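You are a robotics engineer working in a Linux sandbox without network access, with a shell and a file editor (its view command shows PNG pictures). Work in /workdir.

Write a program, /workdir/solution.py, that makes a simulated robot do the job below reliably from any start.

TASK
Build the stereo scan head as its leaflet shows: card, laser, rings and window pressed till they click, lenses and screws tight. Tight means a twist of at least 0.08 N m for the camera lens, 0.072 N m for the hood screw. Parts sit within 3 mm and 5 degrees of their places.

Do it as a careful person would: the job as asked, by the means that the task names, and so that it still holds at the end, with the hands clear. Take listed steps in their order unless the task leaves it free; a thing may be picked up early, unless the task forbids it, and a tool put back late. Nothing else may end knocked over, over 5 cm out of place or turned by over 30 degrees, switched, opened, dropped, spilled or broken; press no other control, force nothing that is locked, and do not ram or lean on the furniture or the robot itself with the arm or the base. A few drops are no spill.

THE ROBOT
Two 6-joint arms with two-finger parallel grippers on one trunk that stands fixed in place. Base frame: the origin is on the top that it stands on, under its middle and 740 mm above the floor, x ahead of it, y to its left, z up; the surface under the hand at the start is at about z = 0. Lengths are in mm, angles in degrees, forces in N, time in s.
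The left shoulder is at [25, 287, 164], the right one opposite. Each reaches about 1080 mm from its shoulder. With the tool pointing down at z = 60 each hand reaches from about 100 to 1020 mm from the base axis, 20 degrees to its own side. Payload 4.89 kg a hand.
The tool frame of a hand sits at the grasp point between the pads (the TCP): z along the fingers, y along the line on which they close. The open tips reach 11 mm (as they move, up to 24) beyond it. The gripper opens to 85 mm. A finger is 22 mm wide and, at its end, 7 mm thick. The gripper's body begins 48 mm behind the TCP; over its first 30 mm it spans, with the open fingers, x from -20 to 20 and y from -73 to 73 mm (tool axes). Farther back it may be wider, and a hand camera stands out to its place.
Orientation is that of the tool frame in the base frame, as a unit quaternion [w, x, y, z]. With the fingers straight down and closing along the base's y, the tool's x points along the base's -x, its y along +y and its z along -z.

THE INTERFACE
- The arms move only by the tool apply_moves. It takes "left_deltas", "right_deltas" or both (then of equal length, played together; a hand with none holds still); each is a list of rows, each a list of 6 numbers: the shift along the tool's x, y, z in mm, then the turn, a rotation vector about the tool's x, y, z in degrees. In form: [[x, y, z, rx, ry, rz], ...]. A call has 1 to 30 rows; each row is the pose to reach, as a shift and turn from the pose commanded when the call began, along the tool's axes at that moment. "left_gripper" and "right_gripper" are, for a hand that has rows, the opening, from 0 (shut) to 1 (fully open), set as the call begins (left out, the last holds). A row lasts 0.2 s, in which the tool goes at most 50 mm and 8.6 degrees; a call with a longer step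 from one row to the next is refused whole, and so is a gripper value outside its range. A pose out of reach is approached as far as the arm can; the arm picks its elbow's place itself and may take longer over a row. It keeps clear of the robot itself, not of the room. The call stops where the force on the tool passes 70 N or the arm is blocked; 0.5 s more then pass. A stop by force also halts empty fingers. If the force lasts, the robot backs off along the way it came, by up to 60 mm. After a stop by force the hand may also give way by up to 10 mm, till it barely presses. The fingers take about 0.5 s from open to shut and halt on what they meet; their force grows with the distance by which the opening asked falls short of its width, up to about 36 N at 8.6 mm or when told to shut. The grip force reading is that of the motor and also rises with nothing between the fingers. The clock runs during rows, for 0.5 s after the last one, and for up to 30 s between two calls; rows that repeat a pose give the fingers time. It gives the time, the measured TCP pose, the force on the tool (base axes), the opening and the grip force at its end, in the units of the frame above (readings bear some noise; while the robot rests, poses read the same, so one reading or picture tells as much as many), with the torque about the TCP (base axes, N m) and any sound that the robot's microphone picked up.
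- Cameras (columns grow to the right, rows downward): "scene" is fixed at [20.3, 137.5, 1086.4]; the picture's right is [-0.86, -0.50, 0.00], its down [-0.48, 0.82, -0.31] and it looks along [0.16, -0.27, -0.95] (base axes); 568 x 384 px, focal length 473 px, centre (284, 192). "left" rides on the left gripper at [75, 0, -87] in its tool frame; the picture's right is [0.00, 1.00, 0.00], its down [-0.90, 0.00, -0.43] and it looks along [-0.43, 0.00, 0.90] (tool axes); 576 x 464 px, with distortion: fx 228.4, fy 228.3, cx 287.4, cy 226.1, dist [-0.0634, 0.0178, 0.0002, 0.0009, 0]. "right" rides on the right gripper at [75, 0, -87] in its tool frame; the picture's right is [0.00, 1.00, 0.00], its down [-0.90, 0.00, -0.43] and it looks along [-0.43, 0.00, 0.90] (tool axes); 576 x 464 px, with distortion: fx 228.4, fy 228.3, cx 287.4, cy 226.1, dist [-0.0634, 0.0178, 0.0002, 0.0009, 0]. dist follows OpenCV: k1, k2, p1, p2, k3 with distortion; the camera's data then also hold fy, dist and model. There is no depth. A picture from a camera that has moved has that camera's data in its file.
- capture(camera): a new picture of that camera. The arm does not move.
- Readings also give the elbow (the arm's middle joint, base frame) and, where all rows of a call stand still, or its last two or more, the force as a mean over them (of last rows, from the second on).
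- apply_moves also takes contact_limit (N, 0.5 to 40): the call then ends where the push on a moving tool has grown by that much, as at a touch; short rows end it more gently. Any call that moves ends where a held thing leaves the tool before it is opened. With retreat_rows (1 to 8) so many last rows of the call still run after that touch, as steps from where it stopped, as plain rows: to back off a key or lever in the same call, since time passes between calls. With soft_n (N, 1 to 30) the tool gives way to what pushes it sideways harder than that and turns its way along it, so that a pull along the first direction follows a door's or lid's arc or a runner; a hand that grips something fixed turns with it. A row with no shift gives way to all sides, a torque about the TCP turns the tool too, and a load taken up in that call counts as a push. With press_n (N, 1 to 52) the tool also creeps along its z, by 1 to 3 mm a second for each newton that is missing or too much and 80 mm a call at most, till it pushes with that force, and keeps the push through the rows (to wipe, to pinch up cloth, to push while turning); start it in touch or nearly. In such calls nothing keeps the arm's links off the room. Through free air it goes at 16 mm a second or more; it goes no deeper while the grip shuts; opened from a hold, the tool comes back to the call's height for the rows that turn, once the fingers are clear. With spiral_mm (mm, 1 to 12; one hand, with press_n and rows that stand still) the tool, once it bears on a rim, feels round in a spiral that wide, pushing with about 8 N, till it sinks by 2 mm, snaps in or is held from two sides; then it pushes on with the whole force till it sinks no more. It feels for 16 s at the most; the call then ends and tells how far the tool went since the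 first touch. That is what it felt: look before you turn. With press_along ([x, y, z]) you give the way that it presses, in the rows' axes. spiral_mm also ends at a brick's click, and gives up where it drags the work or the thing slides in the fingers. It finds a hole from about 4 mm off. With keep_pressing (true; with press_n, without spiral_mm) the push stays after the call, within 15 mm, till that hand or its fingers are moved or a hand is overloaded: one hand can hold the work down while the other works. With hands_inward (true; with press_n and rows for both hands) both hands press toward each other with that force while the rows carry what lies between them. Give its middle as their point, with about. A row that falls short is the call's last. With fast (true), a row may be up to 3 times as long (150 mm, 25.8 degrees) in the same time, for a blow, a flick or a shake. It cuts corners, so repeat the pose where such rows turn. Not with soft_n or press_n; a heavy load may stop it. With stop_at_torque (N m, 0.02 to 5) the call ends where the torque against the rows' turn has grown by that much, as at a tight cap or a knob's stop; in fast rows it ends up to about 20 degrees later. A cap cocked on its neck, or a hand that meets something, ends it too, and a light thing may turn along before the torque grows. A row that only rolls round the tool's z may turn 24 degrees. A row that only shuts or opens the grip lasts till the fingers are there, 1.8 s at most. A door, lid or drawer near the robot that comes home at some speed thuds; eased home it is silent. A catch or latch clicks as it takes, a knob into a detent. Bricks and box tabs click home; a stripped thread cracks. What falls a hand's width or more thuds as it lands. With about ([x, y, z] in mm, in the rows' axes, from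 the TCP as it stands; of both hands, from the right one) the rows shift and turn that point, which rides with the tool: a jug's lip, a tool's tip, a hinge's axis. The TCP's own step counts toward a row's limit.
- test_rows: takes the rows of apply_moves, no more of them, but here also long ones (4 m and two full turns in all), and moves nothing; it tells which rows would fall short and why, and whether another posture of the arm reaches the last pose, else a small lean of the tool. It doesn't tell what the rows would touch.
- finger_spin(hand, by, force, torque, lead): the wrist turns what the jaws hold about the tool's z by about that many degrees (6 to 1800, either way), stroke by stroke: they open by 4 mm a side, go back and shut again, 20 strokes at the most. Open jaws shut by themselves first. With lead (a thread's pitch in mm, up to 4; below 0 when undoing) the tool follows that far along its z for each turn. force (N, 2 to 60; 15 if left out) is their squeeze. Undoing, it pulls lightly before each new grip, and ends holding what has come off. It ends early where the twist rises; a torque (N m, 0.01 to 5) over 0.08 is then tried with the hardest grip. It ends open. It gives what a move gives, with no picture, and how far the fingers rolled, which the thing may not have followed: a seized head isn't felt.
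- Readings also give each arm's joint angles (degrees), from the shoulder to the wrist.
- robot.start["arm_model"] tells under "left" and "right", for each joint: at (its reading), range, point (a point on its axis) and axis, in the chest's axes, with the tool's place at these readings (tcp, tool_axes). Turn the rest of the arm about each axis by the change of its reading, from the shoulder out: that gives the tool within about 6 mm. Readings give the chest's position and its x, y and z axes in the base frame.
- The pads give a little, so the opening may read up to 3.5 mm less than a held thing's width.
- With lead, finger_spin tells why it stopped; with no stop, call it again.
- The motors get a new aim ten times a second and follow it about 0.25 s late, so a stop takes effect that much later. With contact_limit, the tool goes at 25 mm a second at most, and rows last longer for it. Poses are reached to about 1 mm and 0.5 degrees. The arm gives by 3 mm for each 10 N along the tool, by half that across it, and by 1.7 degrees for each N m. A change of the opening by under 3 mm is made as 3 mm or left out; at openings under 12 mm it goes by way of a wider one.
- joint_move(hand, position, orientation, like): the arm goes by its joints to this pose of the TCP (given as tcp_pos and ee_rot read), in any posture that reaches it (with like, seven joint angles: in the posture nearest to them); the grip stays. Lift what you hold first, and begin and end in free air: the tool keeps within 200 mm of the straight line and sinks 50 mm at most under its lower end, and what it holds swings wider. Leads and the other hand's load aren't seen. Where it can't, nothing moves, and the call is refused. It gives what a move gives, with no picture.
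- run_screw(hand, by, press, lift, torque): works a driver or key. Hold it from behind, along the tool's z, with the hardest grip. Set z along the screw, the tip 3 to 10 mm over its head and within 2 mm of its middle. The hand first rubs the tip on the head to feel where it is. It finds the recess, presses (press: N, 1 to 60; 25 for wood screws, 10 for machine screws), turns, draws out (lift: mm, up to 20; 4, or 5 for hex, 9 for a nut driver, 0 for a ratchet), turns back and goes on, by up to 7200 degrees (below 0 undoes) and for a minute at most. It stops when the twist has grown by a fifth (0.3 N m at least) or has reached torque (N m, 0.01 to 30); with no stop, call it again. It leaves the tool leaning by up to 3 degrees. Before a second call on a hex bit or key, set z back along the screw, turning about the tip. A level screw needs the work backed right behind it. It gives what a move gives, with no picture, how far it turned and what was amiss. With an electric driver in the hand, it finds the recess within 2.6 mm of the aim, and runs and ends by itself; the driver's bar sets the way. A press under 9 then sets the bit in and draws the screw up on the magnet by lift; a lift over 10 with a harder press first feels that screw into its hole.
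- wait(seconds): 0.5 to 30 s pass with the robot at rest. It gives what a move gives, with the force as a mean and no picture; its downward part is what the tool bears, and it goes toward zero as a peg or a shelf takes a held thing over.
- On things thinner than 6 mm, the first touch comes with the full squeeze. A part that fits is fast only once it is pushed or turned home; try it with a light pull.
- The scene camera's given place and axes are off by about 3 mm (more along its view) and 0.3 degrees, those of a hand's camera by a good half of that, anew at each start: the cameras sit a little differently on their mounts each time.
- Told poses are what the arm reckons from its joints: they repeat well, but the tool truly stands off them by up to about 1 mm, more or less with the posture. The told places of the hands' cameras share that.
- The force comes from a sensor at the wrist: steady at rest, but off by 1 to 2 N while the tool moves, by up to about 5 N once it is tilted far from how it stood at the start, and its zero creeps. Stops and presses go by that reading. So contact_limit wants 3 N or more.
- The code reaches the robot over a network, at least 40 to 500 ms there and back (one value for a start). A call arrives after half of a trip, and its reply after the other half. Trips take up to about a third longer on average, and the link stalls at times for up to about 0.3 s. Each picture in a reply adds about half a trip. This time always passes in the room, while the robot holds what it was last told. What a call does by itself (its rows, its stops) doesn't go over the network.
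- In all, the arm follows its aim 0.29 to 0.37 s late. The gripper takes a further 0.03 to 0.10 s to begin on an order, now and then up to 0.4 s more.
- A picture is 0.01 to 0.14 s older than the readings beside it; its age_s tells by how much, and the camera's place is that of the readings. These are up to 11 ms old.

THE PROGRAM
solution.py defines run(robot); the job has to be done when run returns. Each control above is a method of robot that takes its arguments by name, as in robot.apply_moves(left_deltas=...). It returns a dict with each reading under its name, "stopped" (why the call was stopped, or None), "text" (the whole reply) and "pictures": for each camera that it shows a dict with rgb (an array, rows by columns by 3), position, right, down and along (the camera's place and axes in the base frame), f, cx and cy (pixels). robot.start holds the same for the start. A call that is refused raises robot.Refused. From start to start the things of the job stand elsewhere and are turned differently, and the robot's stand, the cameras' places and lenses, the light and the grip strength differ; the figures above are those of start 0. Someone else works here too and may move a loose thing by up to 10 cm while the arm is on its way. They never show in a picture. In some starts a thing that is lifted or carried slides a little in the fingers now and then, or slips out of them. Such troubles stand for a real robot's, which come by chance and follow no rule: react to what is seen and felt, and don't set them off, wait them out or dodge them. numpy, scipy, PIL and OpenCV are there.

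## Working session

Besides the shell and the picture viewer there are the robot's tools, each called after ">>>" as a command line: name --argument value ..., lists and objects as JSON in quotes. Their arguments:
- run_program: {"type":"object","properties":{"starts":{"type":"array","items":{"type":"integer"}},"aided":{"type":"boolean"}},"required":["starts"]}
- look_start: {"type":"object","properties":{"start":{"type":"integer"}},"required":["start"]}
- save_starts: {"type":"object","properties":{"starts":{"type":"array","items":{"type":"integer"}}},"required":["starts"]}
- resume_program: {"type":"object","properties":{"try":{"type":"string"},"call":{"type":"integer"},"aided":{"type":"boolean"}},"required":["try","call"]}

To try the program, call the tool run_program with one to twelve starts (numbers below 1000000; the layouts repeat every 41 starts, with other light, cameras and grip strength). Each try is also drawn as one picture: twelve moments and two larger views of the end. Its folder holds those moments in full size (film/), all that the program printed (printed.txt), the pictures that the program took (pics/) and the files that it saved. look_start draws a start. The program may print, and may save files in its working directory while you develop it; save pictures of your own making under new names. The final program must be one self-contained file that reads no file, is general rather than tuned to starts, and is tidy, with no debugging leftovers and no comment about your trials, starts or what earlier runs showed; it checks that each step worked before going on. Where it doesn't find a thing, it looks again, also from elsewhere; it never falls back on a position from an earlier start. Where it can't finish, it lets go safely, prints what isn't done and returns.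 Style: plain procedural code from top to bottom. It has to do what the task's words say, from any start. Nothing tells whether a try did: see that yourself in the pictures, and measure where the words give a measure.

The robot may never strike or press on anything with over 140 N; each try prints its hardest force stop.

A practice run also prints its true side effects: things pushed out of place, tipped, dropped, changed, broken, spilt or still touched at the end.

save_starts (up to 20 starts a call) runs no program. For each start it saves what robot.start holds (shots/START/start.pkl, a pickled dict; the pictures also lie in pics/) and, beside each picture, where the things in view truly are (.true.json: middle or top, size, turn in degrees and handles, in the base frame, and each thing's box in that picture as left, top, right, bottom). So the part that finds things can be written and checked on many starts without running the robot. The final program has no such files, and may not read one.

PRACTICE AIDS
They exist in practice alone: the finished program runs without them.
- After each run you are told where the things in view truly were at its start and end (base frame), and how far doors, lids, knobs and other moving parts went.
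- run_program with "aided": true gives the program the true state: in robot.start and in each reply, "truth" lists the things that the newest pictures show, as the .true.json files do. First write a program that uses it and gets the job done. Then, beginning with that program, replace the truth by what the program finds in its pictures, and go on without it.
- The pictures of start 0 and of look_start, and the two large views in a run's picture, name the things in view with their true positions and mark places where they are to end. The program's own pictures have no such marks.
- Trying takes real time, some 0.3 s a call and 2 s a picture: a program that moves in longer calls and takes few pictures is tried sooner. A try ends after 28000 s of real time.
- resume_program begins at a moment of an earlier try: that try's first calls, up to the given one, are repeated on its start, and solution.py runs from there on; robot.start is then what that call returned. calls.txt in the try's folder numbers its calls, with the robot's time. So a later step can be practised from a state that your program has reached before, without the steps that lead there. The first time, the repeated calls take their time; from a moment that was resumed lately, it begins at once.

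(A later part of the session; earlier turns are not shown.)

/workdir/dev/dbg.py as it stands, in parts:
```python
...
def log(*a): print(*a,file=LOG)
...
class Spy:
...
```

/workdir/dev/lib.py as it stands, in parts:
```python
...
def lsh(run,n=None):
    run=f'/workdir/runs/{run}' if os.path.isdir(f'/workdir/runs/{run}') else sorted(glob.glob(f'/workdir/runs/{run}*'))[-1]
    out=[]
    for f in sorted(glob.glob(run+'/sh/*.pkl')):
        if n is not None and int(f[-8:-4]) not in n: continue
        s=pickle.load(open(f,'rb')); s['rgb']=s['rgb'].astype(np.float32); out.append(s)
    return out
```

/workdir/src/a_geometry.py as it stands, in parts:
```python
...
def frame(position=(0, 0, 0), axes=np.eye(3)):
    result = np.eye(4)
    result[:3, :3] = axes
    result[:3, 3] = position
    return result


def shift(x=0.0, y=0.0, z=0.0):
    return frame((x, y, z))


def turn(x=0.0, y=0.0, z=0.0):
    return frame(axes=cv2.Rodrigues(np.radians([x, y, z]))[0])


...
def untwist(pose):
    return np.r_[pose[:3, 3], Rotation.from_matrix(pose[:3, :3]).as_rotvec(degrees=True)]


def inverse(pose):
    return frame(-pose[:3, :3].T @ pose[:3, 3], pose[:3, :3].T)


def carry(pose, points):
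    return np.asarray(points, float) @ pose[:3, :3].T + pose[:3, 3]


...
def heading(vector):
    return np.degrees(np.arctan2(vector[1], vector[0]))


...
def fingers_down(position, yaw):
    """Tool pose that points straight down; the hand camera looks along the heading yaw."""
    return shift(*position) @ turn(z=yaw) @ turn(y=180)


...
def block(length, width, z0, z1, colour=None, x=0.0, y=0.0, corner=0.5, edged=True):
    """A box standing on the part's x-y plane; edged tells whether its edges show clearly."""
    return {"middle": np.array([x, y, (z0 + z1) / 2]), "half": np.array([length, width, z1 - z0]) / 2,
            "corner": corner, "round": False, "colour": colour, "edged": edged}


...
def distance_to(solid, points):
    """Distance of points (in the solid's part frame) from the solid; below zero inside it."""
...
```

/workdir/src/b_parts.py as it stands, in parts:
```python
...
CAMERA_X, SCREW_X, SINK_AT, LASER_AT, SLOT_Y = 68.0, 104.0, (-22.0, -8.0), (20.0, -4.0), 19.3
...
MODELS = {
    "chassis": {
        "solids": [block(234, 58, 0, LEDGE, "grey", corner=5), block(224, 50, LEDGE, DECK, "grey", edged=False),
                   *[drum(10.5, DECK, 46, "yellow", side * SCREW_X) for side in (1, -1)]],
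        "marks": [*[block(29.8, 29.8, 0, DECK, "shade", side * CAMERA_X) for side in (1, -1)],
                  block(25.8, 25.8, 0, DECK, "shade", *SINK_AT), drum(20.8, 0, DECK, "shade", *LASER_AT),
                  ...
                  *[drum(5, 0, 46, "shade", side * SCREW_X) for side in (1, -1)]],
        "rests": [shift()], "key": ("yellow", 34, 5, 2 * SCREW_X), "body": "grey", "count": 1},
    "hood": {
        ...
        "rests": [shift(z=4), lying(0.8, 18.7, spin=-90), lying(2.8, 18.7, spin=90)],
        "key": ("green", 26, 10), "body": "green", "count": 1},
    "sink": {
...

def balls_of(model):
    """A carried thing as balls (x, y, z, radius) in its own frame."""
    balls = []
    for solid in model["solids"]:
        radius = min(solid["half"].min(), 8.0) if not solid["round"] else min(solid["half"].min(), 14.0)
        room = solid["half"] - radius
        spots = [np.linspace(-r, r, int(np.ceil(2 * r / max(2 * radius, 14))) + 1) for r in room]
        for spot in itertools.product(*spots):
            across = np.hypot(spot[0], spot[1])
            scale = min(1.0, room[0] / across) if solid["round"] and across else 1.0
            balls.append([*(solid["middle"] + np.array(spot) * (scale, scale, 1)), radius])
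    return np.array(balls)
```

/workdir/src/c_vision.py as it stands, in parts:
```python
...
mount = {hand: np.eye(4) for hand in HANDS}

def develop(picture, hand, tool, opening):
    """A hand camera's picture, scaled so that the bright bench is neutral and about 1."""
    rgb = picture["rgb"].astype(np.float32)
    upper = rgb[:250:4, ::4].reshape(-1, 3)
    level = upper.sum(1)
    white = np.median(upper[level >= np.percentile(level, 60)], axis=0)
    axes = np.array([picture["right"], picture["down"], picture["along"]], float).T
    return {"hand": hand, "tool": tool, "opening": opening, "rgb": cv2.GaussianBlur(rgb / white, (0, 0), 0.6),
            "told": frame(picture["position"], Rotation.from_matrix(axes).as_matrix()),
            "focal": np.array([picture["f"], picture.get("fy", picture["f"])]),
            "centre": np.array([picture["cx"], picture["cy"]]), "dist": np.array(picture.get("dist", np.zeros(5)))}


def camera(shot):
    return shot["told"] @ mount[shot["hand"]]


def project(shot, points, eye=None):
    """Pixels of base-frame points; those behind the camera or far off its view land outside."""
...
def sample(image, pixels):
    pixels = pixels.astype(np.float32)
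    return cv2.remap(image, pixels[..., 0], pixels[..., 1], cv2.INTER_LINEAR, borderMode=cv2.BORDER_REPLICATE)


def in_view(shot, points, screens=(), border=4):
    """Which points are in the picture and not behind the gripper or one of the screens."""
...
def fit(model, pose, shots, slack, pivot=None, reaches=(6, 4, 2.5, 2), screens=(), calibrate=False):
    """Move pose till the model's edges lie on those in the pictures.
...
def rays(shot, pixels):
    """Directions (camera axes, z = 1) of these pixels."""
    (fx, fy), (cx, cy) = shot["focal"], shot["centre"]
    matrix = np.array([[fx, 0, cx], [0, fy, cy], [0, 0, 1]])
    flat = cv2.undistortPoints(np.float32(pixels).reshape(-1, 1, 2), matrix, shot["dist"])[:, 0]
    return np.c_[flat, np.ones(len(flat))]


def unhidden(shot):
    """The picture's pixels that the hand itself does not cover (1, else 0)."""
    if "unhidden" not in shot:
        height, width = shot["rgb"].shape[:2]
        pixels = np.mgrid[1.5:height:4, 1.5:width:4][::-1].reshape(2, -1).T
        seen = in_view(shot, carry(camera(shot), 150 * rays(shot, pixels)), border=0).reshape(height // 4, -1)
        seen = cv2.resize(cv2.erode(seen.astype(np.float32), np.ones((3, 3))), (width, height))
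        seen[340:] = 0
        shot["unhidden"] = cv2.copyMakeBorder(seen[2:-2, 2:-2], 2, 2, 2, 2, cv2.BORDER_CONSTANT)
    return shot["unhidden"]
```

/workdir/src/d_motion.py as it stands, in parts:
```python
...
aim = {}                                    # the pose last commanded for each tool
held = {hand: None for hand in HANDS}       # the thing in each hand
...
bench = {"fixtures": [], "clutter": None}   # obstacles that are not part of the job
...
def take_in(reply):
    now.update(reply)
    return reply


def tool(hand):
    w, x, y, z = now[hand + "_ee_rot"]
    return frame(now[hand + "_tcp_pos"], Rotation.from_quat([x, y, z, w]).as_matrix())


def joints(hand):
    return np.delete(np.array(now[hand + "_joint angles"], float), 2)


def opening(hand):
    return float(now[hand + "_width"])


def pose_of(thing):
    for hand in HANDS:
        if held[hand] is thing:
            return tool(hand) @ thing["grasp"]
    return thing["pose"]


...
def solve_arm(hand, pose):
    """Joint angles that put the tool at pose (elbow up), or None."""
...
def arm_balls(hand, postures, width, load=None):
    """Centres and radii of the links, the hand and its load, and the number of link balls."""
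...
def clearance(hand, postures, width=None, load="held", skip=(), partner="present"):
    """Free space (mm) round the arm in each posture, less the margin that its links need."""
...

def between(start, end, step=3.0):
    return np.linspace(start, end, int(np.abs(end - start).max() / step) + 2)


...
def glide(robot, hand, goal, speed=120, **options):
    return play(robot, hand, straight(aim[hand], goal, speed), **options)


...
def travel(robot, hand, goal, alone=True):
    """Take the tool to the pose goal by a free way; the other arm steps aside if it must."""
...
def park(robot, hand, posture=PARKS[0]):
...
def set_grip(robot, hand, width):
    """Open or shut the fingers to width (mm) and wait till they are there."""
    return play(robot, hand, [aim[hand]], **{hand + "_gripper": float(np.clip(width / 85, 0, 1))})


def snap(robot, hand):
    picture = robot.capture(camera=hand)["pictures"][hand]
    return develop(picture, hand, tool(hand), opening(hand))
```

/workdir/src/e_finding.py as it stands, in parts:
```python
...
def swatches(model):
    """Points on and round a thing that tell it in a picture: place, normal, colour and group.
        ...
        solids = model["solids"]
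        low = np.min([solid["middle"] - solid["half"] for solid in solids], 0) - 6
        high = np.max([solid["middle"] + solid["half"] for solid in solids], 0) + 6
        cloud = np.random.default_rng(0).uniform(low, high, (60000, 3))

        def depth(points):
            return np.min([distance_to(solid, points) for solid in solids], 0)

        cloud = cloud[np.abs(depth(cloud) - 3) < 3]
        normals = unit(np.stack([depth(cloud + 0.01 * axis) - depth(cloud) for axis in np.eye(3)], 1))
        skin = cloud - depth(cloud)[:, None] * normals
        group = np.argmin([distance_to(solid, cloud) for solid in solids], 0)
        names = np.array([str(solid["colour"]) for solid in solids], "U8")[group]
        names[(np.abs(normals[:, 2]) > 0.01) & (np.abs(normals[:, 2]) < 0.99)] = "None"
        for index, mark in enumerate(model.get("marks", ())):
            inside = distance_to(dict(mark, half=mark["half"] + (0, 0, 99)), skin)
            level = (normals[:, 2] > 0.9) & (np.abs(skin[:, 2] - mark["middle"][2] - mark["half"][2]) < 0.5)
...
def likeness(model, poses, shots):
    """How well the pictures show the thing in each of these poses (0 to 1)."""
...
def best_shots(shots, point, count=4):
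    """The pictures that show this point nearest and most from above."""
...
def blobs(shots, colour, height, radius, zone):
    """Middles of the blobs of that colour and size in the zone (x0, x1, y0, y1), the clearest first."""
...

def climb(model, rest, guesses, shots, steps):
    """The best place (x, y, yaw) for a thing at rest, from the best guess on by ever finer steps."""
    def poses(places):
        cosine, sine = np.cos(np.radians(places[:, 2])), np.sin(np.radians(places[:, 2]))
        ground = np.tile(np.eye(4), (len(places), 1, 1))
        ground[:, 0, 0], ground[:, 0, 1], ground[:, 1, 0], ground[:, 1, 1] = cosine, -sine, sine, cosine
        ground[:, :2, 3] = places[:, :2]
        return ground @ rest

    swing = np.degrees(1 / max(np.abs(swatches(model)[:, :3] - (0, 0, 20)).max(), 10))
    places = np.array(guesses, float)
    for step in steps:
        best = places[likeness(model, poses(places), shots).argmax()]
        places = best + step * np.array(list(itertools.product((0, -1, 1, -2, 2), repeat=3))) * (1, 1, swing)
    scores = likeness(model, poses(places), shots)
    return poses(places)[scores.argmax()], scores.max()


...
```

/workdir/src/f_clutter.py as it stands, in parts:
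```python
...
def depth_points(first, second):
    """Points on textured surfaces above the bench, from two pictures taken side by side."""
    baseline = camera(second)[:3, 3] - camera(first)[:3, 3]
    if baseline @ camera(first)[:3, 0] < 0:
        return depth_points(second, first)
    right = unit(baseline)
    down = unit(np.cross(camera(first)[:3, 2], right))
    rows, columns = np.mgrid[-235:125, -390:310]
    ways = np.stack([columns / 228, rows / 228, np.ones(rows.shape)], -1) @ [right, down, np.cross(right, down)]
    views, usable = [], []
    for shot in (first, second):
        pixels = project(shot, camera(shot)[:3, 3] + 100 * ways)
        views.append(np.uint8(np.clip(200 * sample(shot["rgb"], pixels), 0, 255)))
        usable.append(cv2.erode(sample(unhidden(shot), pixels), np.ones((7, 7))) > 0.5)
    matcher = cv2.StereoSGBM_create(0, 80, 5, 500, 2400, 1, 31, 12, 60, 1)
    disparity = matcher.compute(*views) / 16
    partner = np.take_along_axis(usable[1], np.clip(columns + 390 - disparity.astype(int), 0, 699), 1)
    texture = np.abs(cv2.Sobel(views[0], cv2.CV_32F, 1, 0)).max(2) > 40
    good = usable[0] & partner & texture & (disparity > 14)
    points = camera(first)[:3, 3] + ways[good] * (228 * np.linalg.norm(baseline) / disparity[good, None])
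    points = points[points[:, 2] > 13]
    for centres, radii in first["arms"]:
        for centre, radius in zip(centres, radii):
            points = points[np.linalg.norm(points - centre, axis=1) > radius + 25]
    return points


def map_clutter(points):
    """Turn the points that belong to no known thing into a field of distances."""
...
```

View /workdir/v/a.png

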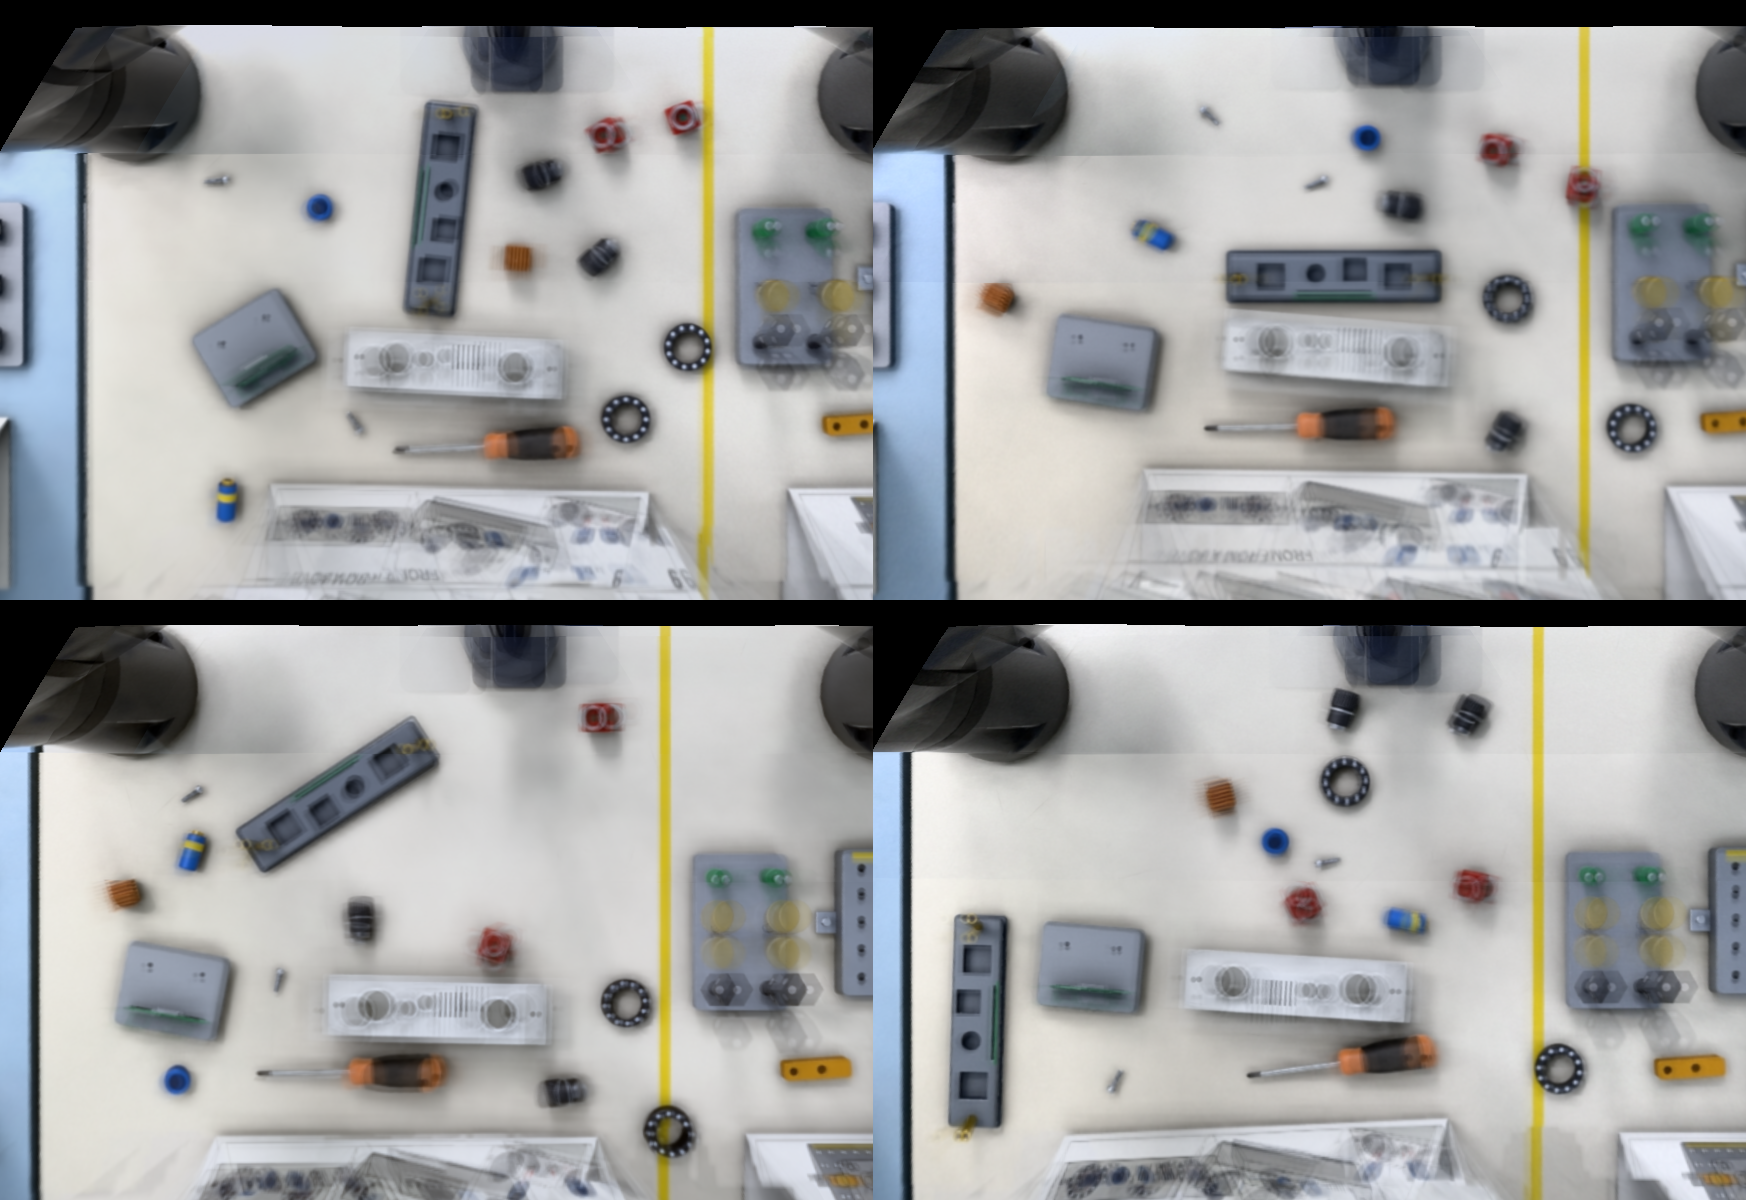

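```bash
cd /workdir; python - <<'E'
p='/workdir/src/c_vision.py'; s=open(p).read()
old=s[s.index('def develop('):s.index('def camera(')]
new='''def develop(picture, hand, tool, opening):
    """A hand camera's picture, scaled so that the bright bench is neutral and about 1."""
    axes = np.array([picture["right"], picture["down"], picture["along"]], float).T
    shot = {"hand": hand, "tool": tool, "opening": opening, "rgb": picture["rgb"].astype(np.float32),
            "told": frame(picture["position"], Rotation.from_matrix(axes).as_matrix()),
            "focal": np.array([picture["f"], picture.get("fy", picture["f"])]),
            "centre": np.array([picture["cx"], picture["cy"]]), "dist": np.array(picture.get("dist", np.zeros(5)))}
    ground = np.mgrid[0:560:10, -460:300:10, 0:1].reshape(3, -1).T
    pixels = project(shot, ground[in_view(shot, ground)])
    tones = sample(shot["rgb"], pixels[None])[0] if len(pixels) > 150 else shot["rgb"][:250:4, ::4].reshape(-1, 3)
    white = np.median(tones[tones.sum(1) >= np.percentile(tones.sum(1), 60)], axis=0)
    shot["rgb"] = cv2.GaussianBlur(shot["rgb"] / np.maximum(white, 20), (0, 0), 0.6)
    return shot


'''
s=s.replace(old,new)
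s=s.replace('''        seen = in_view(shot, carry(camera(shot), 150 * rays(shot, pixels)), border=0).reshape(height // 4, -1)
        seen = cv2.resize(cv2.erode(seen.astype(np.float32), np.ones((3, 3))), (width, height))''','''        seen = in_view(shot, carry(camera(shot), 400 * rays(shot, pixels)), shot.get("load", ()), border=0)
        seen = cv2.resize(cv2.erode(np.float32(seen.reshape(height // 4, -1)), np.ones((3, 3))), (width, height))''')
s=s.replace("pixels that the hand itself does not cover","pixels that neither the hand nor its load covers")
open(p,'w').write(s)

p='/workdir/src/d_motion.py'; s=open(p).read()
old=s[s.index('def snap('):]
new='''def snap(robot, hand):
    """A new picture from this hand's camera, with what it holds and where the arms are."""
    shot = develop(robot.capture(camera=hand)["pictures"][hand], hand, tool(hand), opening(hand))
    shot["load"] = [(pose_of(held[hand]), MODELS[held[hand]["kind"]]["solids"])] if held[hand] else []
    shot["arms"] = [arm_balls(side, joints(side), opening(side))[:2] for side in HANDS]
    return shot
'''
s=s.replace(old,new)
s=s.replace('''def between(start''','''def room(hand, poses, width, load=None, skip=()):
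    """The least clearance of the hand in these poses, the other arm aside; -inf out of reach."""
    postures = [solve_arm(hand, pose) for pose in poses]
    if any(posture is None for posture in postures):
        return -np.inf
    return clearance(hand, np.array(postures), width, load, skip, None).min()


def between(start''')
open(p,'w').write(s)

p='/workdir/src/f_clutter.py'; s=open(p).read()
s=s.replace("for centre, radius in zip(centres, radii):","for centre, radius in zip(centres[0], radii):")
open(p,'w').write(s)

p='/workdir/src/b_parts.py'; s=open(p).read()
s=s.replace('''"key": ("green", 26, 10), "body": "green", "count": 1}''','''"key": ("green", 26, 18), "body": "green", "count": 1, "sunk": 13}''')
s=s.replace('''"key": ("yellow", 34, 5, 2 * SCREW_X), "body": "grey", "count": 1}''','''"key": ("yellow", 34, 5, 2 * SCREW_X), "body": "grey", "count": 1}''')
for k,per in (("sink",180),("laser",0),("module",90),("screw",0),("lens",0),("ring",0),("window",0)):
    i=s.index(f'    "{k}": {{'); j=s.index('},\n',s.index('"count"',i))
    s=s[:j]+f', "period": {per}'+s[j:]
open(p,'w').write(s)

p='/workdir/src/e_finding.py'; s=open(p).read()
s=s.replace("cloud = cloud[np.abs(depth(cloud) - 3) < 3]","cloud = cloud[(np.abs(depth(cloud) - 3) < 3) & (cloud[:, 2] > model.get(\"sunk\", -9))]")
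old=s[s.index('def climb('):]
new='''def at_rest(places, rest):
    """Poses of a thing that lies in this way at these places (x, y, yaw)."""
    cosine, sine = np.cos(np.radians(places[:, 2])), np.sin(np.radians(places[:, 2]))
    ground = np.tile(np.eye(4), (len(places), 1, 1))
    ground[:, 0, 0], ground[:, 0, 1], ground[:, 1, 0], ground[:, 1, 1] = cosine, -sine, sine, cosine
    ground[:, :2, 3] = places[:, :2]
    return ground @ rest


def climb(model, rest, place, shots, steps, turning):
    """The pose near place (x, y, yaw) in which the thing is most like its pictures."""
    swing = np.degrees(1 / max(np.abs(swatches(model)[:, :3] - middle_of(model)).max(), 10))
    moves = np.array(list(itertools.product((0, -1, 1), (0, -1, 1), (0, -swing, swing) if turning else (0,))))
    for step in steps:
        for _ in range(5):
            scores = likeness(model, at_rest(place + step * moves, rest), shots)
            place = place + step * moves[scores.argmax()]
            if scores.argmax() == 0:
                break
    return at_rest(place[None], rest)[0], scores.max()


def judge(model, pose, shots, screens=(), reaches=(4, 2.5, 2)):
    """Refine the pose of a thing at rest by its edges, and score how well it fits (0 to 1)."""
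    centre = carry(pose, middle_of(model))
    turning = model.get("period") != 0 or abs(pose[2, 2]) < 0.9
    refined, share, count = fit(model, pose, shots, (3, 3, 0, 0, 0, 6 * turning), shift(*centre), reaches, screens)
    alike = likeness(model, [refined], shots)[0]
    return {"pose": refined, "alike": alike, "share": share, "score": np.sqrt(alike * share)}


def sightings(kind, shots, zone, rests, others=()):
    """Where the pictures seem to show a thing of this kind, apart from the others; the best first."""
    model, found = MODELS[kind], []
    colour, height, radius, *span = model["key"]
    spots = [spot for spot in blobs(shots, colour, height, radius, zone) if not covered(spot[None], others)][:20]
    seeds = [(spot, None) for spot in spots]
    if span:
        seeds = [((a + b) / 2, heading(a - b)) for a, b in itertools.permutations(spots, 2)
                 if abs(np.linalg.norm(a - b) - span[0]) < 12]
    spread = np.linspace(-1, 1, 3) * max(radius / 3, 4)
    for (spot, bearing), rest in itertools.product(seeds, rests):
        views = best_shots(shots, spot, 6 if span else 3)
        period = model.get("period", 360) if abs(rest[2, 2]) > 0.9 else 360
        yaws = [bearing] if span else np.arange(0, max(period, 1), 18)
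        places = np.array(list(itertools.product(spot[0] + spread, spot[1] + spread, yaws)))
        scores = likeness(model, at_rest(places, rest), views).reshape(-1, len(yaws)) if views else np.zeros((1, 1))
        by_yaw = scores.max(0)
        peaks = np.flatnonzero((by_yaw >= np.maximum(np.roll(by_yaw, 1), np.roll(by_yaw, -1))) & (by_yaw > 0.16))
        for index in peaks[np.argsort(-by_yaw[peaks])][:4]:
            start = places[scores[:, index].argmax() * len(yaws) + index]
            pose, alike = climb(model, rest, start, views, (3.0, 1.0), period > 0)
            if alike > 0.3:
                found.append(dict(judge(model, pose, views, screens_of(others)), kind=kind, state="loose", first=pose, alike0=alike))
    return sorted(found, key=lambda sighting: -sighting["score"])


def screens_of(others):
    return [(pose_of(thing), MODELS[thing["kind"]]["solids"]) for thing in others]


def covered(points, others):
    """Whether one of the points lies within the outline of one of these things, seen from above."""
    for thing in others:
        pose, model = pose_of(thing), MODELS[thing["kind"]]
        level = np.c_[points[:, :2], np.full(len(points), carry(pose, middle_of(model))[2])]
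        if min(distance_to(solid, carry(inverse(pose), level)).min() for solid in model["solids"]) < 2:
            return True
    return False
'''
s=s.replace(old,new)
open(p,'w').write(s)
p='/workdir/src/b_parts.py'; s=open(p).read()
s=s.replace('''def balls_of(''','''def middle_of(model):
    """The middle of the thing's main body, on its own z axis."""
    return UP * np.average([solid["middle"][2] for solid in model["solids"]],
                           weights=[solid["half"].prod() for solid in model["solids"]])


def balls_of(''')
open(p,'w').write(s)
E
cat > src/g_survey.py <<'E'


# ---------------------------------------------------------------- taking stock

BENCH = (-40, 660, -560, 360)
# Where each hand's camera looks the bench over: x, y, z and its lean towards the far side.
OUTLOOKS = {"left": [(290, 150, 390, 35), (380, 200, 300, 0), (380, 0, 300, 0), (240, 0, 300, 0),
                     (110, 0, 300, 0), (100, 200, 300, 0), (240, 200, 300, 0)],
            "right": [(290, -300, 390, 35), (380, -380, 300, 0), (380, -190, 300, 0), (240, -190, 300, 0),
                      (100, -190, 300, 0), (240, -380, 300, 0)]}


def survey(robot):
    """Pairs of pictures from all over the bench."""
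    pairs = []
    for hand in HANDS:
        set_grip(robot, hand, 9)
        for x, y, z, lean in OUTLOOKS[hand]:
            first = fingers_down((x, y, z), 0) @ turn(y=-lean) @ shift(-75, 0, 87)
            second = first @ shift(y=45 if hand == "right" else -45)
            if room(hand, [first, second], 9) > 10:
                travel(robot, hand, first)
                pairs.append([snap(robot, hand)])
                glide(robot, hand, second, 200)
                pairs[-1].append(snap(robot, hand))
        park(robot, hand)
    return pairs


def viewpoints(hand, point, height, count):
    """Free poses that show the point to the hand's camera, from headings as far apart as may be."""
    poses = [fingers_down((point[0], point[1], height), yaw) @ shift(x=-30) for yaw in range(-180, 180, 20)]
    poses = [pose for pose in poses if room(hand, [pose], opening(hand), held[hand]) > 15]
    poses.sort(key=lambda pose: solve_arm(hand, pose)[5])
    if len(poses) > count:
        poses = [poses[int((i + 0.5) * len(poses) / count)] for i in range(count)]
    return poses[::-1] if joints(hand)[5] > 0 else poses


def calibrate(robot, hand, targets, shots):
    """Find how the camera sits on its mount, by looking at one thing from all sides."""
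    for target in targets:
        poses = viewpoints(hand, target["pose"][:3, 3], 95, 4)
        if len(poses) < 4 or np.ptp([solve_arm(hand, pose)[5] for pose in poses]) < 120:
            continue
        views = best_shots([shot for shot in shots if shot["hand"] == hand], target["pose"][:3, 3], 3)
        for pose in poses:
            travel(robot, hand, pose)
            views.append(snap(robot, hand))
        _, share, _ = fit(MODELS[target["kind"]], target["pose"], views, (4, 4, 0, 0, 0, 2),
                          reaches=(10, 7, 4, 3, 2, 2), calibrate=True)
        note("calibrated", hand, target["kind"], round(share, 2), untwist(mount[hand]))
        if share > 0.45:
            return
        mount[hand] = np.eye(4)
E
cat > src/a0_note.py <<'E'
def note(*a): pass
E
cat >> dev/dbg.py <<'E'
def note(*a): log('  >',*[np.round(x,2) if isinstance(x,(float,np.floating,np.ndarray)) else x for x in a])
E
cat > solution.py <<'E'
exec(open('/workdir/dev/dbg.py').read())
def run(robot):
    robot=Spy(robot); take_in(robot.start)
    bench['fixtures']=[(np.eye(4),[block(400,2000,0,265,x=720)])]
    for h in HANDS:
        aim[h]=tool(h); glide(robot,h,shift(z=max(345-aim[h][2,3],1))@aim[h])
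    pairs=survey(robot); shots=[s for p in pairs for s in p if s['tool'][2,2]<-0.95]
    t0=time.process_time()
    targets=[]
    for kind in ('chassis','ring'):
        F=sightings(kind,shots[::2],BENCH,MODELS[kind]['rests'][:1]); note(kind,[(round(f['alike'],2),round(f['share'],2)) for f in F[:4]])
        targets+=[f for f in F[:MODELS[kind]['count']] if f['score']>0.4]
    map_clutter(np.vstack([depth_points(*p) for p in pairs])); bench['fixtures']=[]
    note('time',time.process_time()-t0)
    for h in HANDS: calibrate(robot,h,targets,shots); park(robot,h)
    snap(robot,'left')
E
cat > dev/t.py <<'E'
exec(open('/workdir/dev/lib.py').read())
S=[s for s in lsh('011_start4') if s['tool'][2,2]<-0.95]
for kind in ('chassis','ring','lens','card'):
    t0=time.time(); F=sightings(kind,S[::2],BENCH,MODELS[kind]['rests'][:1]); print(kind,time.time()-t0,[(round(f['alike'],2),round(f['share'],2),f['pose'][:2,3].round()) for f in F[:6]])
E
python dev/t.py
```

```text
chassis 1.8064827919006348 [(np.float64(0.74), 0.75, array([263., -53.])), (np.float64(0.37), 0.96, array([263., -53.])), (np.float64(0.46), 0.11, array([203., 136.])), (np.float64(0.45), 0.1, array([199., 133.])), (np.float64(0.45), 0.07, array([335., 126.])), (np.float64(0.38), 0.06, array([320., 132.]))]
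ring 0.4070453643798828 [(np.float64(0.87), 0.62, array([430., 274.])), (np.float64(0.82), 0.59, array([288., 137.])), (np.float64(0.65), 0.12, array([452., 146.])), (np.float64(0.58), 0.13, array([ 670., -128.])), (np.float64(0.62), 0.12, array([338., 359.])), (np.float64(0.44), 0.16, array([ 269., -132.]))]
lens 2.077019691467285 [(np.float64(0.82), 0.92, array([452., 122.])), (np.float64(0.84), 0.82, array([181.,  -2.])), (np.float64(0.84), 0.82, array([181.,  -2.])), (np.float64(0.69), 0.46, array([ 518., -241.])), (np.float64(0.72), 0.32, array([ 525., -236.])), (np.float64(0.6), 0.37, array([276., -30.]))]
card 0.6878173351287842 [(np.float64(0.47), 0.36, array([284., -52.])), (np.float64(0.51), 0.28, array([ 384., -294.])), (np.float64(0.53), 0.18, array([ 377., -339.])), (np.float64(0.51), 0.18, array([ 385., -286.])), (np.float64(0.6), 0.05, array([206., 272.])), (np.float64(0.55), 0.05, array([285., -37.]))]
```

>>> run_program --starts '[2,5,7,10,13,14,16,19]' --aided true

```text
start 2: the program ran to its end; ended at 118 s after 79 calls; force stops 0; side effects: none; picture: runs/021_start2/film.png
truly, at the start (base frame, mm): scan head chassis middle [274.0, -80.0, 23.0], turned -86.0 degrees; copper heat sink middle [189.0, -51.0, 17.0], turned 49.0 degrees; camera module middle [259.0, 144.0, 18.0], turned -13.0 degrees; camera module middle [204.0, 95.0, 18.0], turned -24.0 degrees; scan head hood middle [354.0, -79.0, 25.0], turned -90.0 degrees; circuit card middle [370.0, -302.0, 22.0], turned -61.0 degrees; laser module middle [222.0, -471.0, 10.0], turned -45.0 degrees; camera lens middle [459.0, 220.0, 13.0], turned 56.0 degrees; camera lens middle [166.0, -136.0, 13.0], turned -151.0 degrees; lamp ring middle [102.0, 196.0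, 6.0], turned 74.0 degrees; lamp ring middle [355.0, 100.0, 6.0], turned -58.0 degrees; laser window middle [221.0, -252.0, 8.0], turned -77.0 degrees; scan head leaflet middle [596.0, -133.0, 133.0], turned -89.0 degrees; cross screwdriver middle [454.0, -78.0, 15.0], turned -88.0 degrees; turntable leaflet middle [517.0, -815.0, 133.0], turned -90.0 degrees; target tower middle [335.0, 222.0, 52.0], turned -90.0 degrees
truly, at the end (base frame, mm): scan head chassis middle [274.0, -80.0, 23.0], turned -86.0 degrees; copper heat sink middle [189.0, -51.0, 17.0], turned 49.0 degrees; camera module middle [259.0, 144.0, 18.0], turned -13.0 degrees; camera module middle [204.0, 95.0, 18.0], turned -24.0 degrees; scan head hood middle [354.0, -79.0, 25.0], turned -90.0 degrees; circuit card middle [370.0, -302.0, 22.0], turned -61.0 degrees; laser module middle [222.0, -471.0, 10.0], turned -45.0 degrees; camera lens middle [459.0, 220.0, 13.0], turned 56.0 degrees; camera lens middle [166.0, -136.0, 13.0], turned -151.0 degrees; lamp ring middle [102.0, 196.0, 6.0], turned 74.0 degrees; hood screw middle [247.0, -381.0, 3.0], turned -172.0 degrees; lamp ring middle [355.0, 100.0, 6.0], turned -58.0 degrees; set-up leaflet middle [592.0, 470.0, 133.0], turned -90.0 degrees

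start 5: the program ran to its end; ended at 138 s after 79 calls; force stops 0; side effects: none; picture: runs/021_start5/film.png
truly, at the start (base frame, mm): scan head chassis middle [258.0, -50.0, 23.0], turned -90.0 degrees; camera module middle [183.0, -63.0, 18.0], turned -57.0 degrees; camera module middle [407.0, 70.0, 18.0], turned -104.0 degrees; circuit card middle [385.0, -276.0, 22.0], turned -94.0 degrees; laser module middle [216.0, -296.0, 10.0], turned 163.0 degrees; camera lens middle [222.0, 204.0, 13.0], turned 155.0 degrees; hood screw middle [452.0, -195.0, 3.0], turned 145.0 degrees; lamp ring middle [316.0, 138.0, 6.0], turned -110.0 degrees; hood screw middle [361.0, 20.0, 3.0], turned 12.0 degrees; lamp ring middle [341.0, -78.0, 6.0], turned 87.0 degrees; laser window middle [313.0, -403.0, 8.0], turned -64.0 degrees; scan head leaflet middle [580.0, 43.0, 133.0], turned -89.0 degrees; cross screwdriver middle [423.0, -68.0, 15.0], turned -91.0 degrees; card and screw holder middle [362.0, -274.0, 8.0], turned -94.0 degrees; target tower middle [335.0, 272.0, 52.0], turned -90.0 degrees; roller middle [333.0, -565.0, 27.0], turned 0.0 degrees
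truly, at the end (base frame, mm): copper heat sink middle [125.0, -83.0, 17.0], turned -64.0 degrees; camera module middle [407.0, 70.0, 18.0], turned -104.0 degrees; scan head hood middle [35.0, -198.0, 25.0], turned 76.0 degrees; circuit card middle [385.0, -276.0, 22.0], turned -94.0 degrees; laser module middle [216.0, -296.0, 10.0], turned 163.0 degrees; hood screw middle [452.0, -195.0, 3.0], turned 145.0 degrees; lamp ring middle [316.0, 138.0, 6.0], turned -110.0 degrees; lamp ring middle [341.0, -78.0, 6.0], turned 87.0 degrees; laser window middle [313.0, -403.0, 8.0], turned -64.0 degrees; set-up leaflet middle [592.0, 520.0, 133.0], turned -90.0 degrees

start 7: the program ran to its end; ended at 126 s after 79 calls; force stops 0; side effects: none; picture: runs/021_start7/film.png
truly, at the start (base frame, mm): scan head chassis middle [176.0, -68.0, 23.0], turned 1.0 degrees; copper heat sink middle [127.0, -211.0, 17.0], turned -84.0 degrees; camera module middle [109.0, 127.0, 18.0], turned -126.0 degrees; camera module middle [269.0, 187.0, 18.0], turned 11.0 degrees; scan head hood middle [344.0, -51.0, 25.0], turned -87.0 degrees; circuit card middle [367.0, -314.0, 22.0], turned -77.0 degrees; laser module middle [172.0, 11.0, 10.0], turned 104.0 degrees; camera lens middle [247.0, 61.0, 13.0], turned -19.0 degrees; camera lens middle [174.0, 110.0, 13.0], turned -43.0 degrees; hood screw middle [450.0, -316.0, 3.0], turned 23.0 degrees; lamp ring middle [430.0, 69.0, 6.0], turned 1.0 degrees; lamp ring middle [440.0, 262.0, 6.0], turned 128.0 degrees; laser window middle [242.0, -219.0, 8.0], turned 174.0 degrees; scan head leaflet middle [596.0, -77.0, 133.0], turned -89.0 degrees; target tower middle [335.0, 272.0, 52.0], turned -90.0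 degrees; target tower middle [335.0, 328.0, 52.0], turned -90.0 degrees
truly, at the end (base frame, mm): scan head chassis middle [176.0, -68.0, 23.0], turned 1.0 degrees; copper heat sink middle [127.0, -211.0, 17.0], turned -84.0 degrees; camera module middle [109.0, 127.0, 18.0], turned -126.0 degrees; camera module middle [269.0, 187.0, 18.0], turned 11.0 degrees; scan head hood middle [344.0, -51.0, 25.0], turned -87.0 degrees; circuit card middle [367.0, -314.0, 22.0], turned -77.0 degrees; laser module middle [172.0, 11.0, 10.0], turned 104.0 degrees; camera lens middle [247.0, 61.0, 13.0], turned -19.0 degrees; camera lens middle [174.0, 110.0, 13.0], turned -43.0 degrees; hood screw middle [450.0, -316.0, 3.0], turned 23.0 degrees; lamp ring middle [430.0, 69.0, 6.0], turned 1.0 degrees; lamp ring middle [440.0, 262.0, 6.0], turned 128.0 degrees; laser window middle [242.0, -219.0, 8.0], turned 174.0 degrees; set-up leaflet middle [592.0, 520.0, 133.0], turned -90.0 degrees

start 10: the program ran to its end; ended at 120 s after 79 calls; force stops 0; side effects: none; picture: runs/021_start10/film.png
truly, at the start (base frame, mm): scan head chassis middle [308.0, -124.0, 23.0], turned -85.0 degrees; copper heat sink middle [239.0, -242.0, 17.0], turned -82.0 degrees; camera module middle [171.0, 5.0, 18.0], turned -126.0 degrees; camera module middle [326.0, 147.0, 18.0], turned 134.0 degrees; scan head hood middle [404.0, -123.0, 25.0], turned -88.0 degrees; circuit card middle [420.0, -337.0, 22.0], turned -80.0 degrees; laser module middle [302.0, -302.0, 10.0], turned 72.0 degrees; camera lens middle [187.0, -118.0, 13.0], turned 19.0 degrees; camera lens middle [484.0, 89.0, 13.0], turned -163.0 degrees; hood screw middle [218.0, -422.0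, 3.0], turned 47.0 degrees; lamp ring middle [225.0, 90.0, 6.0], turned -23.0 degrees; hood screw middle [242.0, -203.0, 3.0], turned -69.0 degrees; lamp ring middle [363.0, 55.0, 6.0], turned 31.0 degrees; laser window middle [536.0, -341.0, 8.0], turned 14.0 degrees; scan head leaflet middle [638.0, -42.0, 133.0], turned -90.0 degrees; card and screw holder middle [398.0, -341.0, 8.0], turned -80.0 degrees
truly, at the end (base frame, mm): scan head chassis middle [308.0, -124.0, 23.0], turned -85.0 degrees; copper heat sink middle [239.0, -242.0, 17.0], turned -82.0 degrees; camera module middle [171.0, 5.0, 18.0], turned -126.0 degrees; camera module middle [326.0, 147.0, 18.0], turned 134.0 degrees; scan head hood middle [404.0, -123.0, 25.0], turned -88.0 degrees; circuit card middle [420.0, -337.0, 22.0], turned -80.0 degrees; laser module middle [302.0, -302.0, 10.0], turned 72.0 degrees; camera lens middle [187.0, -118.0, 13.0], turned 19.0 degrees; camera lens middle [484.0, 89.0, 13.0], turned -163.0 degrees; hood screw middle [218.0, -422.0, 3.0], turned 47.0 degrees; lamp ring middle [225.0, 90.0, 6.0], turned -23.0 degrees; lamp ring middle [363.0, 55.0, 6.0], turned 31.0 degrees; laser window middle [536.0, -341.0, 8.0], turned 14.0 degrees; set-up leaflet middle [642.0, 470.0, 133.0], turned -90.0 degrees

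start 13: the program ran to its end; ended at 134 s after 79 calls; force stops 0; side effects: none; picture: runs/021_start13/film.png
truly, at the start (base frame, mm): scan head chassis middle [218.0, -374.0, 23.0], turned 92.0 degrees; copper heat sink middle [195.0, -94.0, 17.0], turned 47.0 degrees; camera module middle [215.0, 139.0, 18.0], turned 0.0 degrees; camera module middle [130.0, -106.0, 18.0], turned 30.0 degrees; scan head hood middle [355.0, -71.0, 25.0], turned -75.0 degrees; circuit card middle [385.0, -301.0, 22.0], turned -91.0 degrees; laser module middle [453.0, -364.0, 10.0], turned 147.0 degrees; camera lens middle [92.0, 5.0, 13.0], turned 130.0 degrees; camera lens middle [270.0, 137.0, 13.0], turned 178.0 degrees; lamp ring middle [444.0, 118.0, 6.0], turned -74.0 degrees; hood screw middle [250.0, -147.0, 3.0], turned -126.0 degrees; lamp ring middle [584.0, 78.0, 6.0], turned 80.0 degrees; laser window middle [117.0, -202.0, 8.0], turned -153.0 degrees; cross screwdriver middle [477.0, -72.0, 15.0], turned -85.0 degrees; scan head leaflet middle [632.0, -223.0, 133.0], turned -92.0 degrees; roller middle [383.0, -615.0, 27.0], turned 0.0 degrees
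truly, at the end (base frame, mm): scan head chassis middle [218.0, -374.0, 23.0], turned 92.0 degrees; copper heat sink middle [195.0, -94.0, 17.0], turned 47.0 degrees; camera module middle [215.0, 139.0, 18.0], turned 0.0 degrees; camera module middle [130.0, -106.0, 18.0], turned 30.0 degrees; scan head hood middle [355.0, -71.0, 25.0], turned -75.0 degrees; circuit card middle [385.0, -301.0, 22.0], turned -91.0 degrees; laser module middle [453.0, -364.0, 10.0], turned 147.0 degrees; camera lens middle [92.0, 5.0, 13.0], turned 130.0 degrees; camera lens middle [270.0, 137.0, 13.0], turned 178.0 degrees; lamp ring middle [444.0, 118.0, 6.0], turned -74.0 degrees; lamp ring middle [584.0, 78.0, 6.0], turned 80.0 degrees; laser window middle [117.0, -202.0, 8.0], turned -153.0 degrees; set-up leaflet middle [642.0, 470.0, 133.0], turned -90.0 degrees

start 14: the program ran to its end; ended at 120 s after 78 calls; force stops 0; side effects: none; picture: runs/021_start14/film.png
truly, at the start (base frame, mm): scan head chassis middle [423.0, -443.0, 23.0], turned -2.0 degrees; copper heat sink middle [177.0, -175.0, 17.0], turned -166.0 degrees; camera module middle [274.0, 101.0, 18.0], turned -103.0 degrees; camera module middle [295.0, -85.0, 18.0], turned -153.0 degrees; scan head hood middle [383.0, -94.0, 25.0], turned 86.0 degrees; circuit card middle [386.0, -321.0, 22.0], turned -95.0 degrees; laser module middle [314.0, 28.0, 10.0], turned 78.0 degrees; camera lens middle [89.0, 93.0, 13.0], turned -31.0 degrees; camera lens middle [83.0, -44.0, 13.0], turned -18.0 degrees; hood screw middle [489.0, -291.0, 3.0], turned -143.0 degrees; lamp ring middle [160.0, -40.0, 6.0], turned -146.0 degrees; lamp ring middle [475.0, 194.0, 6.0], turned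 -37.0 degrees; laser window middle [225.0, -116.0, 8.0], turned -179.0 degrees; cross screwdriver middle [468.0, -46.0, 15.0], turned -81.0 degrees; scan head leaflet middle [635.0, -133.0, 133.0], turned -88.0 degrees; roller middle [383.0, -615.0, 27.0], turned 0.0 degrees
truly, at the end (base frame, mm): scan head chassis middle [423.0, -443.0, 23.0], turned -2.0 degrees; copper heat sink middle [177.0, -175.0, 17.0], turned -166.0 degrees; camera module middle [274.0, 101.0, 18.0], turned -103.0 degrees; camera module middle [295.0, -85.0, 18.0], turned -153.0 degrees; scan head hood middle [383.0, -94.0, 25.0], turned 86.0 degrees; circuit card middle [386.0, -321.0, 22.0], turned -95.0 degrees; laser module middle [314.0, 28.0, 10.0], turned 78.0 degrees; camera lens middle [89.0, 93.0, 13.0], turned -31.0 degrees; camera lens middle [83.0, -44.0, 13.0], turned -18.0 degrees; hood screw middle [489.0, -291.0, 3.0], turned -143.0 degrees; lamp ring middle [160.0, -40.0, 6.0], turned -146.0 degrees; lamp ring middle [475.0, 194.0, 6.0], turned -37.0 degrees; laser window middle [225.0, -116.0, 8.0], turned -179.0 degrees; set-up leaflet middle [642.0, 470.0, 133.0], turned -90.0 degrees

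start 16: the program ran to its end; ended at 136 s after 79 calls; force stops 0; side effects: none; picture: runs/021_start16/film.png
truly, at the start (base frame, mm): scan head chassis middle [102.0, -151.0, 23.0], turned -173.0 degrees; copper heat sink middle [468.0, -340.0, 17.0], turned -53.0 degrees; camera module middle [156.0, -27.0, 18.0], turned -75.0 degrees; camera module middle [407.0, 243.0, 18.0], turned -7.0 degrees; scan head hood middle [314.0, -65.0, 25.0], turned 87.0 degrees; circuit card middle [385.0, -278.0, 22.0], turned -73.0 degrees; laser module middle [253.0, -280.0, 10.0], turned 172.0 degrees; camera lens middle [116.0, 227.0, 13.0], turned -44.0 degrees; camera lens middle [214.0, 88.0, 13.0], turned -57.0 degrees; hood screw middle [383.0, -81.0, 3.0], turned 45.0 degrees; lamp ring middle [276.0, 174.0, 6.0], turned 179.0 degrees; lamp ring middle [358.0, 154.0, 6.0], turned -73.0 degrees; scan head leaflet middle [588.0, -20.0, 133.0], turned -88.0 degrees; cross screwdriver middle [441.0, -56.0, 15.0], turned -83.0 degrees; target tower middle [335.0, 272.0, 52.0], turned -90.0 degrees; target tower middle [335.0, 328.0, 52.0], turned -90.0 degrees
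truly, at the end (base frame, mm): scan head chassis middle [102.0, -151.0, 23.0], turned -173.0 degrees; copper heat sink middle [468.0, -340.0, 17.0], turned -53.0 degrees; camera module middle [156.0, -27.0, 18.0], turned -75.0 degrees; camera module middle [407.0, 243.0, 18.0], turned -7.0 degrees; scan head hood middle [314.0, -65.0, 25.0], turned 87.0 degrees; circuit card middle [385.0, -278.0, 22.0], turned -73.0 degrees; laser module middle [253.0, -280.0, 10.0], turned 172.0 degrees; camera lens middle [116.0, 227.0, 13.0], turned -44.0 degrees; camera lens middle [214.0, 88.0, 13.0], turned -57.0 degrees; hood screw middle [383.0, -81.0, 3.0], turned 45.0 degrees; lamp ring middle [276.0, 174.0, 6.0], turned 179.0 degrees; hood screw middle [362.0, -389.0, 3.0], turned -139.0 degrees; lamp ring middle [358.0, 154.0, 6.0], turned -73.0 degrees; laser window middle [214.0, -336.0, 8.0], turned 41.0 degrees; set-up leaflet middle [591.0, 520.0, 133.0], turned -90.0 degrees

start 19: the program ran to its end; ended at 141 s after 81 calls; force stops 0; side effects: none; picture: runs/021_start19/film.png
truly, at the start (base frame, mm): scan head chassis middle [189.0, -148.0, 23.0], turned -80.0 degrees; copper heat sink middle [452.0, -424.0, 17.0], turned 43.0 degrees; camera module middle [262.0, 62.0, 18.0], turned -68.0 degrees; camera module middle [141.0, 104.0, 18.0], turned -99.0 degrees; scan head hood middle [403.0, -100.0, 25.0], turned -90.0 degrees; circuit card middle [460.0, -297.0, 22.0], turned -81.0 degrees; laser module middle [326.0, -284.0, 10.0], turned 171.0 degrees; camera lens middle [410.0, 148.0, 13.0], turned -139.0 degrees; camera lens middle [299.0, -20.0, 13.0], turned -11.0 degrees; hood screw middle [275.0, -114.0, 3.0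], turned -131.0 degrees; lamp ring middle [380.0, 74.0, 6.0], turned 57.0 degrees; lamp ring middle [515.0, 174.0, 6.0], turned 6.0 degrees; laser window middle [281.0, -351.0, 8.0], turned 174.0 degrees; scan head leaflet middle [648.0, -108.0, 133.0], turned -91.0 degrees; card and screw holder middle [438.0, -300.0, 8.0], turned -81.0 degrees; cross screwdriver middle [478.0, -116.0, 15.0], turned -93.0 degrees
truly, at the end (base frame, mm): scan head chassis middle [189.0, -148.0, 23.0], turned -80.0 degrees; copper heat sink middle [452.0, -424.0, 17.0], turned 43.0 degrees; camera module middle [262.0, 62.0, 18.0], turned -68.0 degrees; camera module middle [141.0, 104.0, 18.0], turned -99.0 degrees; scan head hood middle [403.0, -100.0, 25.0], turned -90.0 degrees; circuit card middle [460.0, -297.0, 22.0], turned -81.0 degrees; laser module middle [326.0, -284.0, 10.0], turned 171.0 degrees; camera lens middle [410.0, 148.0, 13.0], turned -139.0 degrees; camera lens middle [299.0, -20.0, 13.0], turned -11.0 degrees; lamp ring middle [380.0, 74.0, 6.0], turned 57.0 degrees; lamp ring middle [515.0, 174.0, 6.0], turned 6.0 degrees; laser window middle [281.0, -351.0, 8.0], turned 174.0 degrees; set-up leaflet middle [642.0, 470.0, 133.0], turned -90.0 degrees
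```

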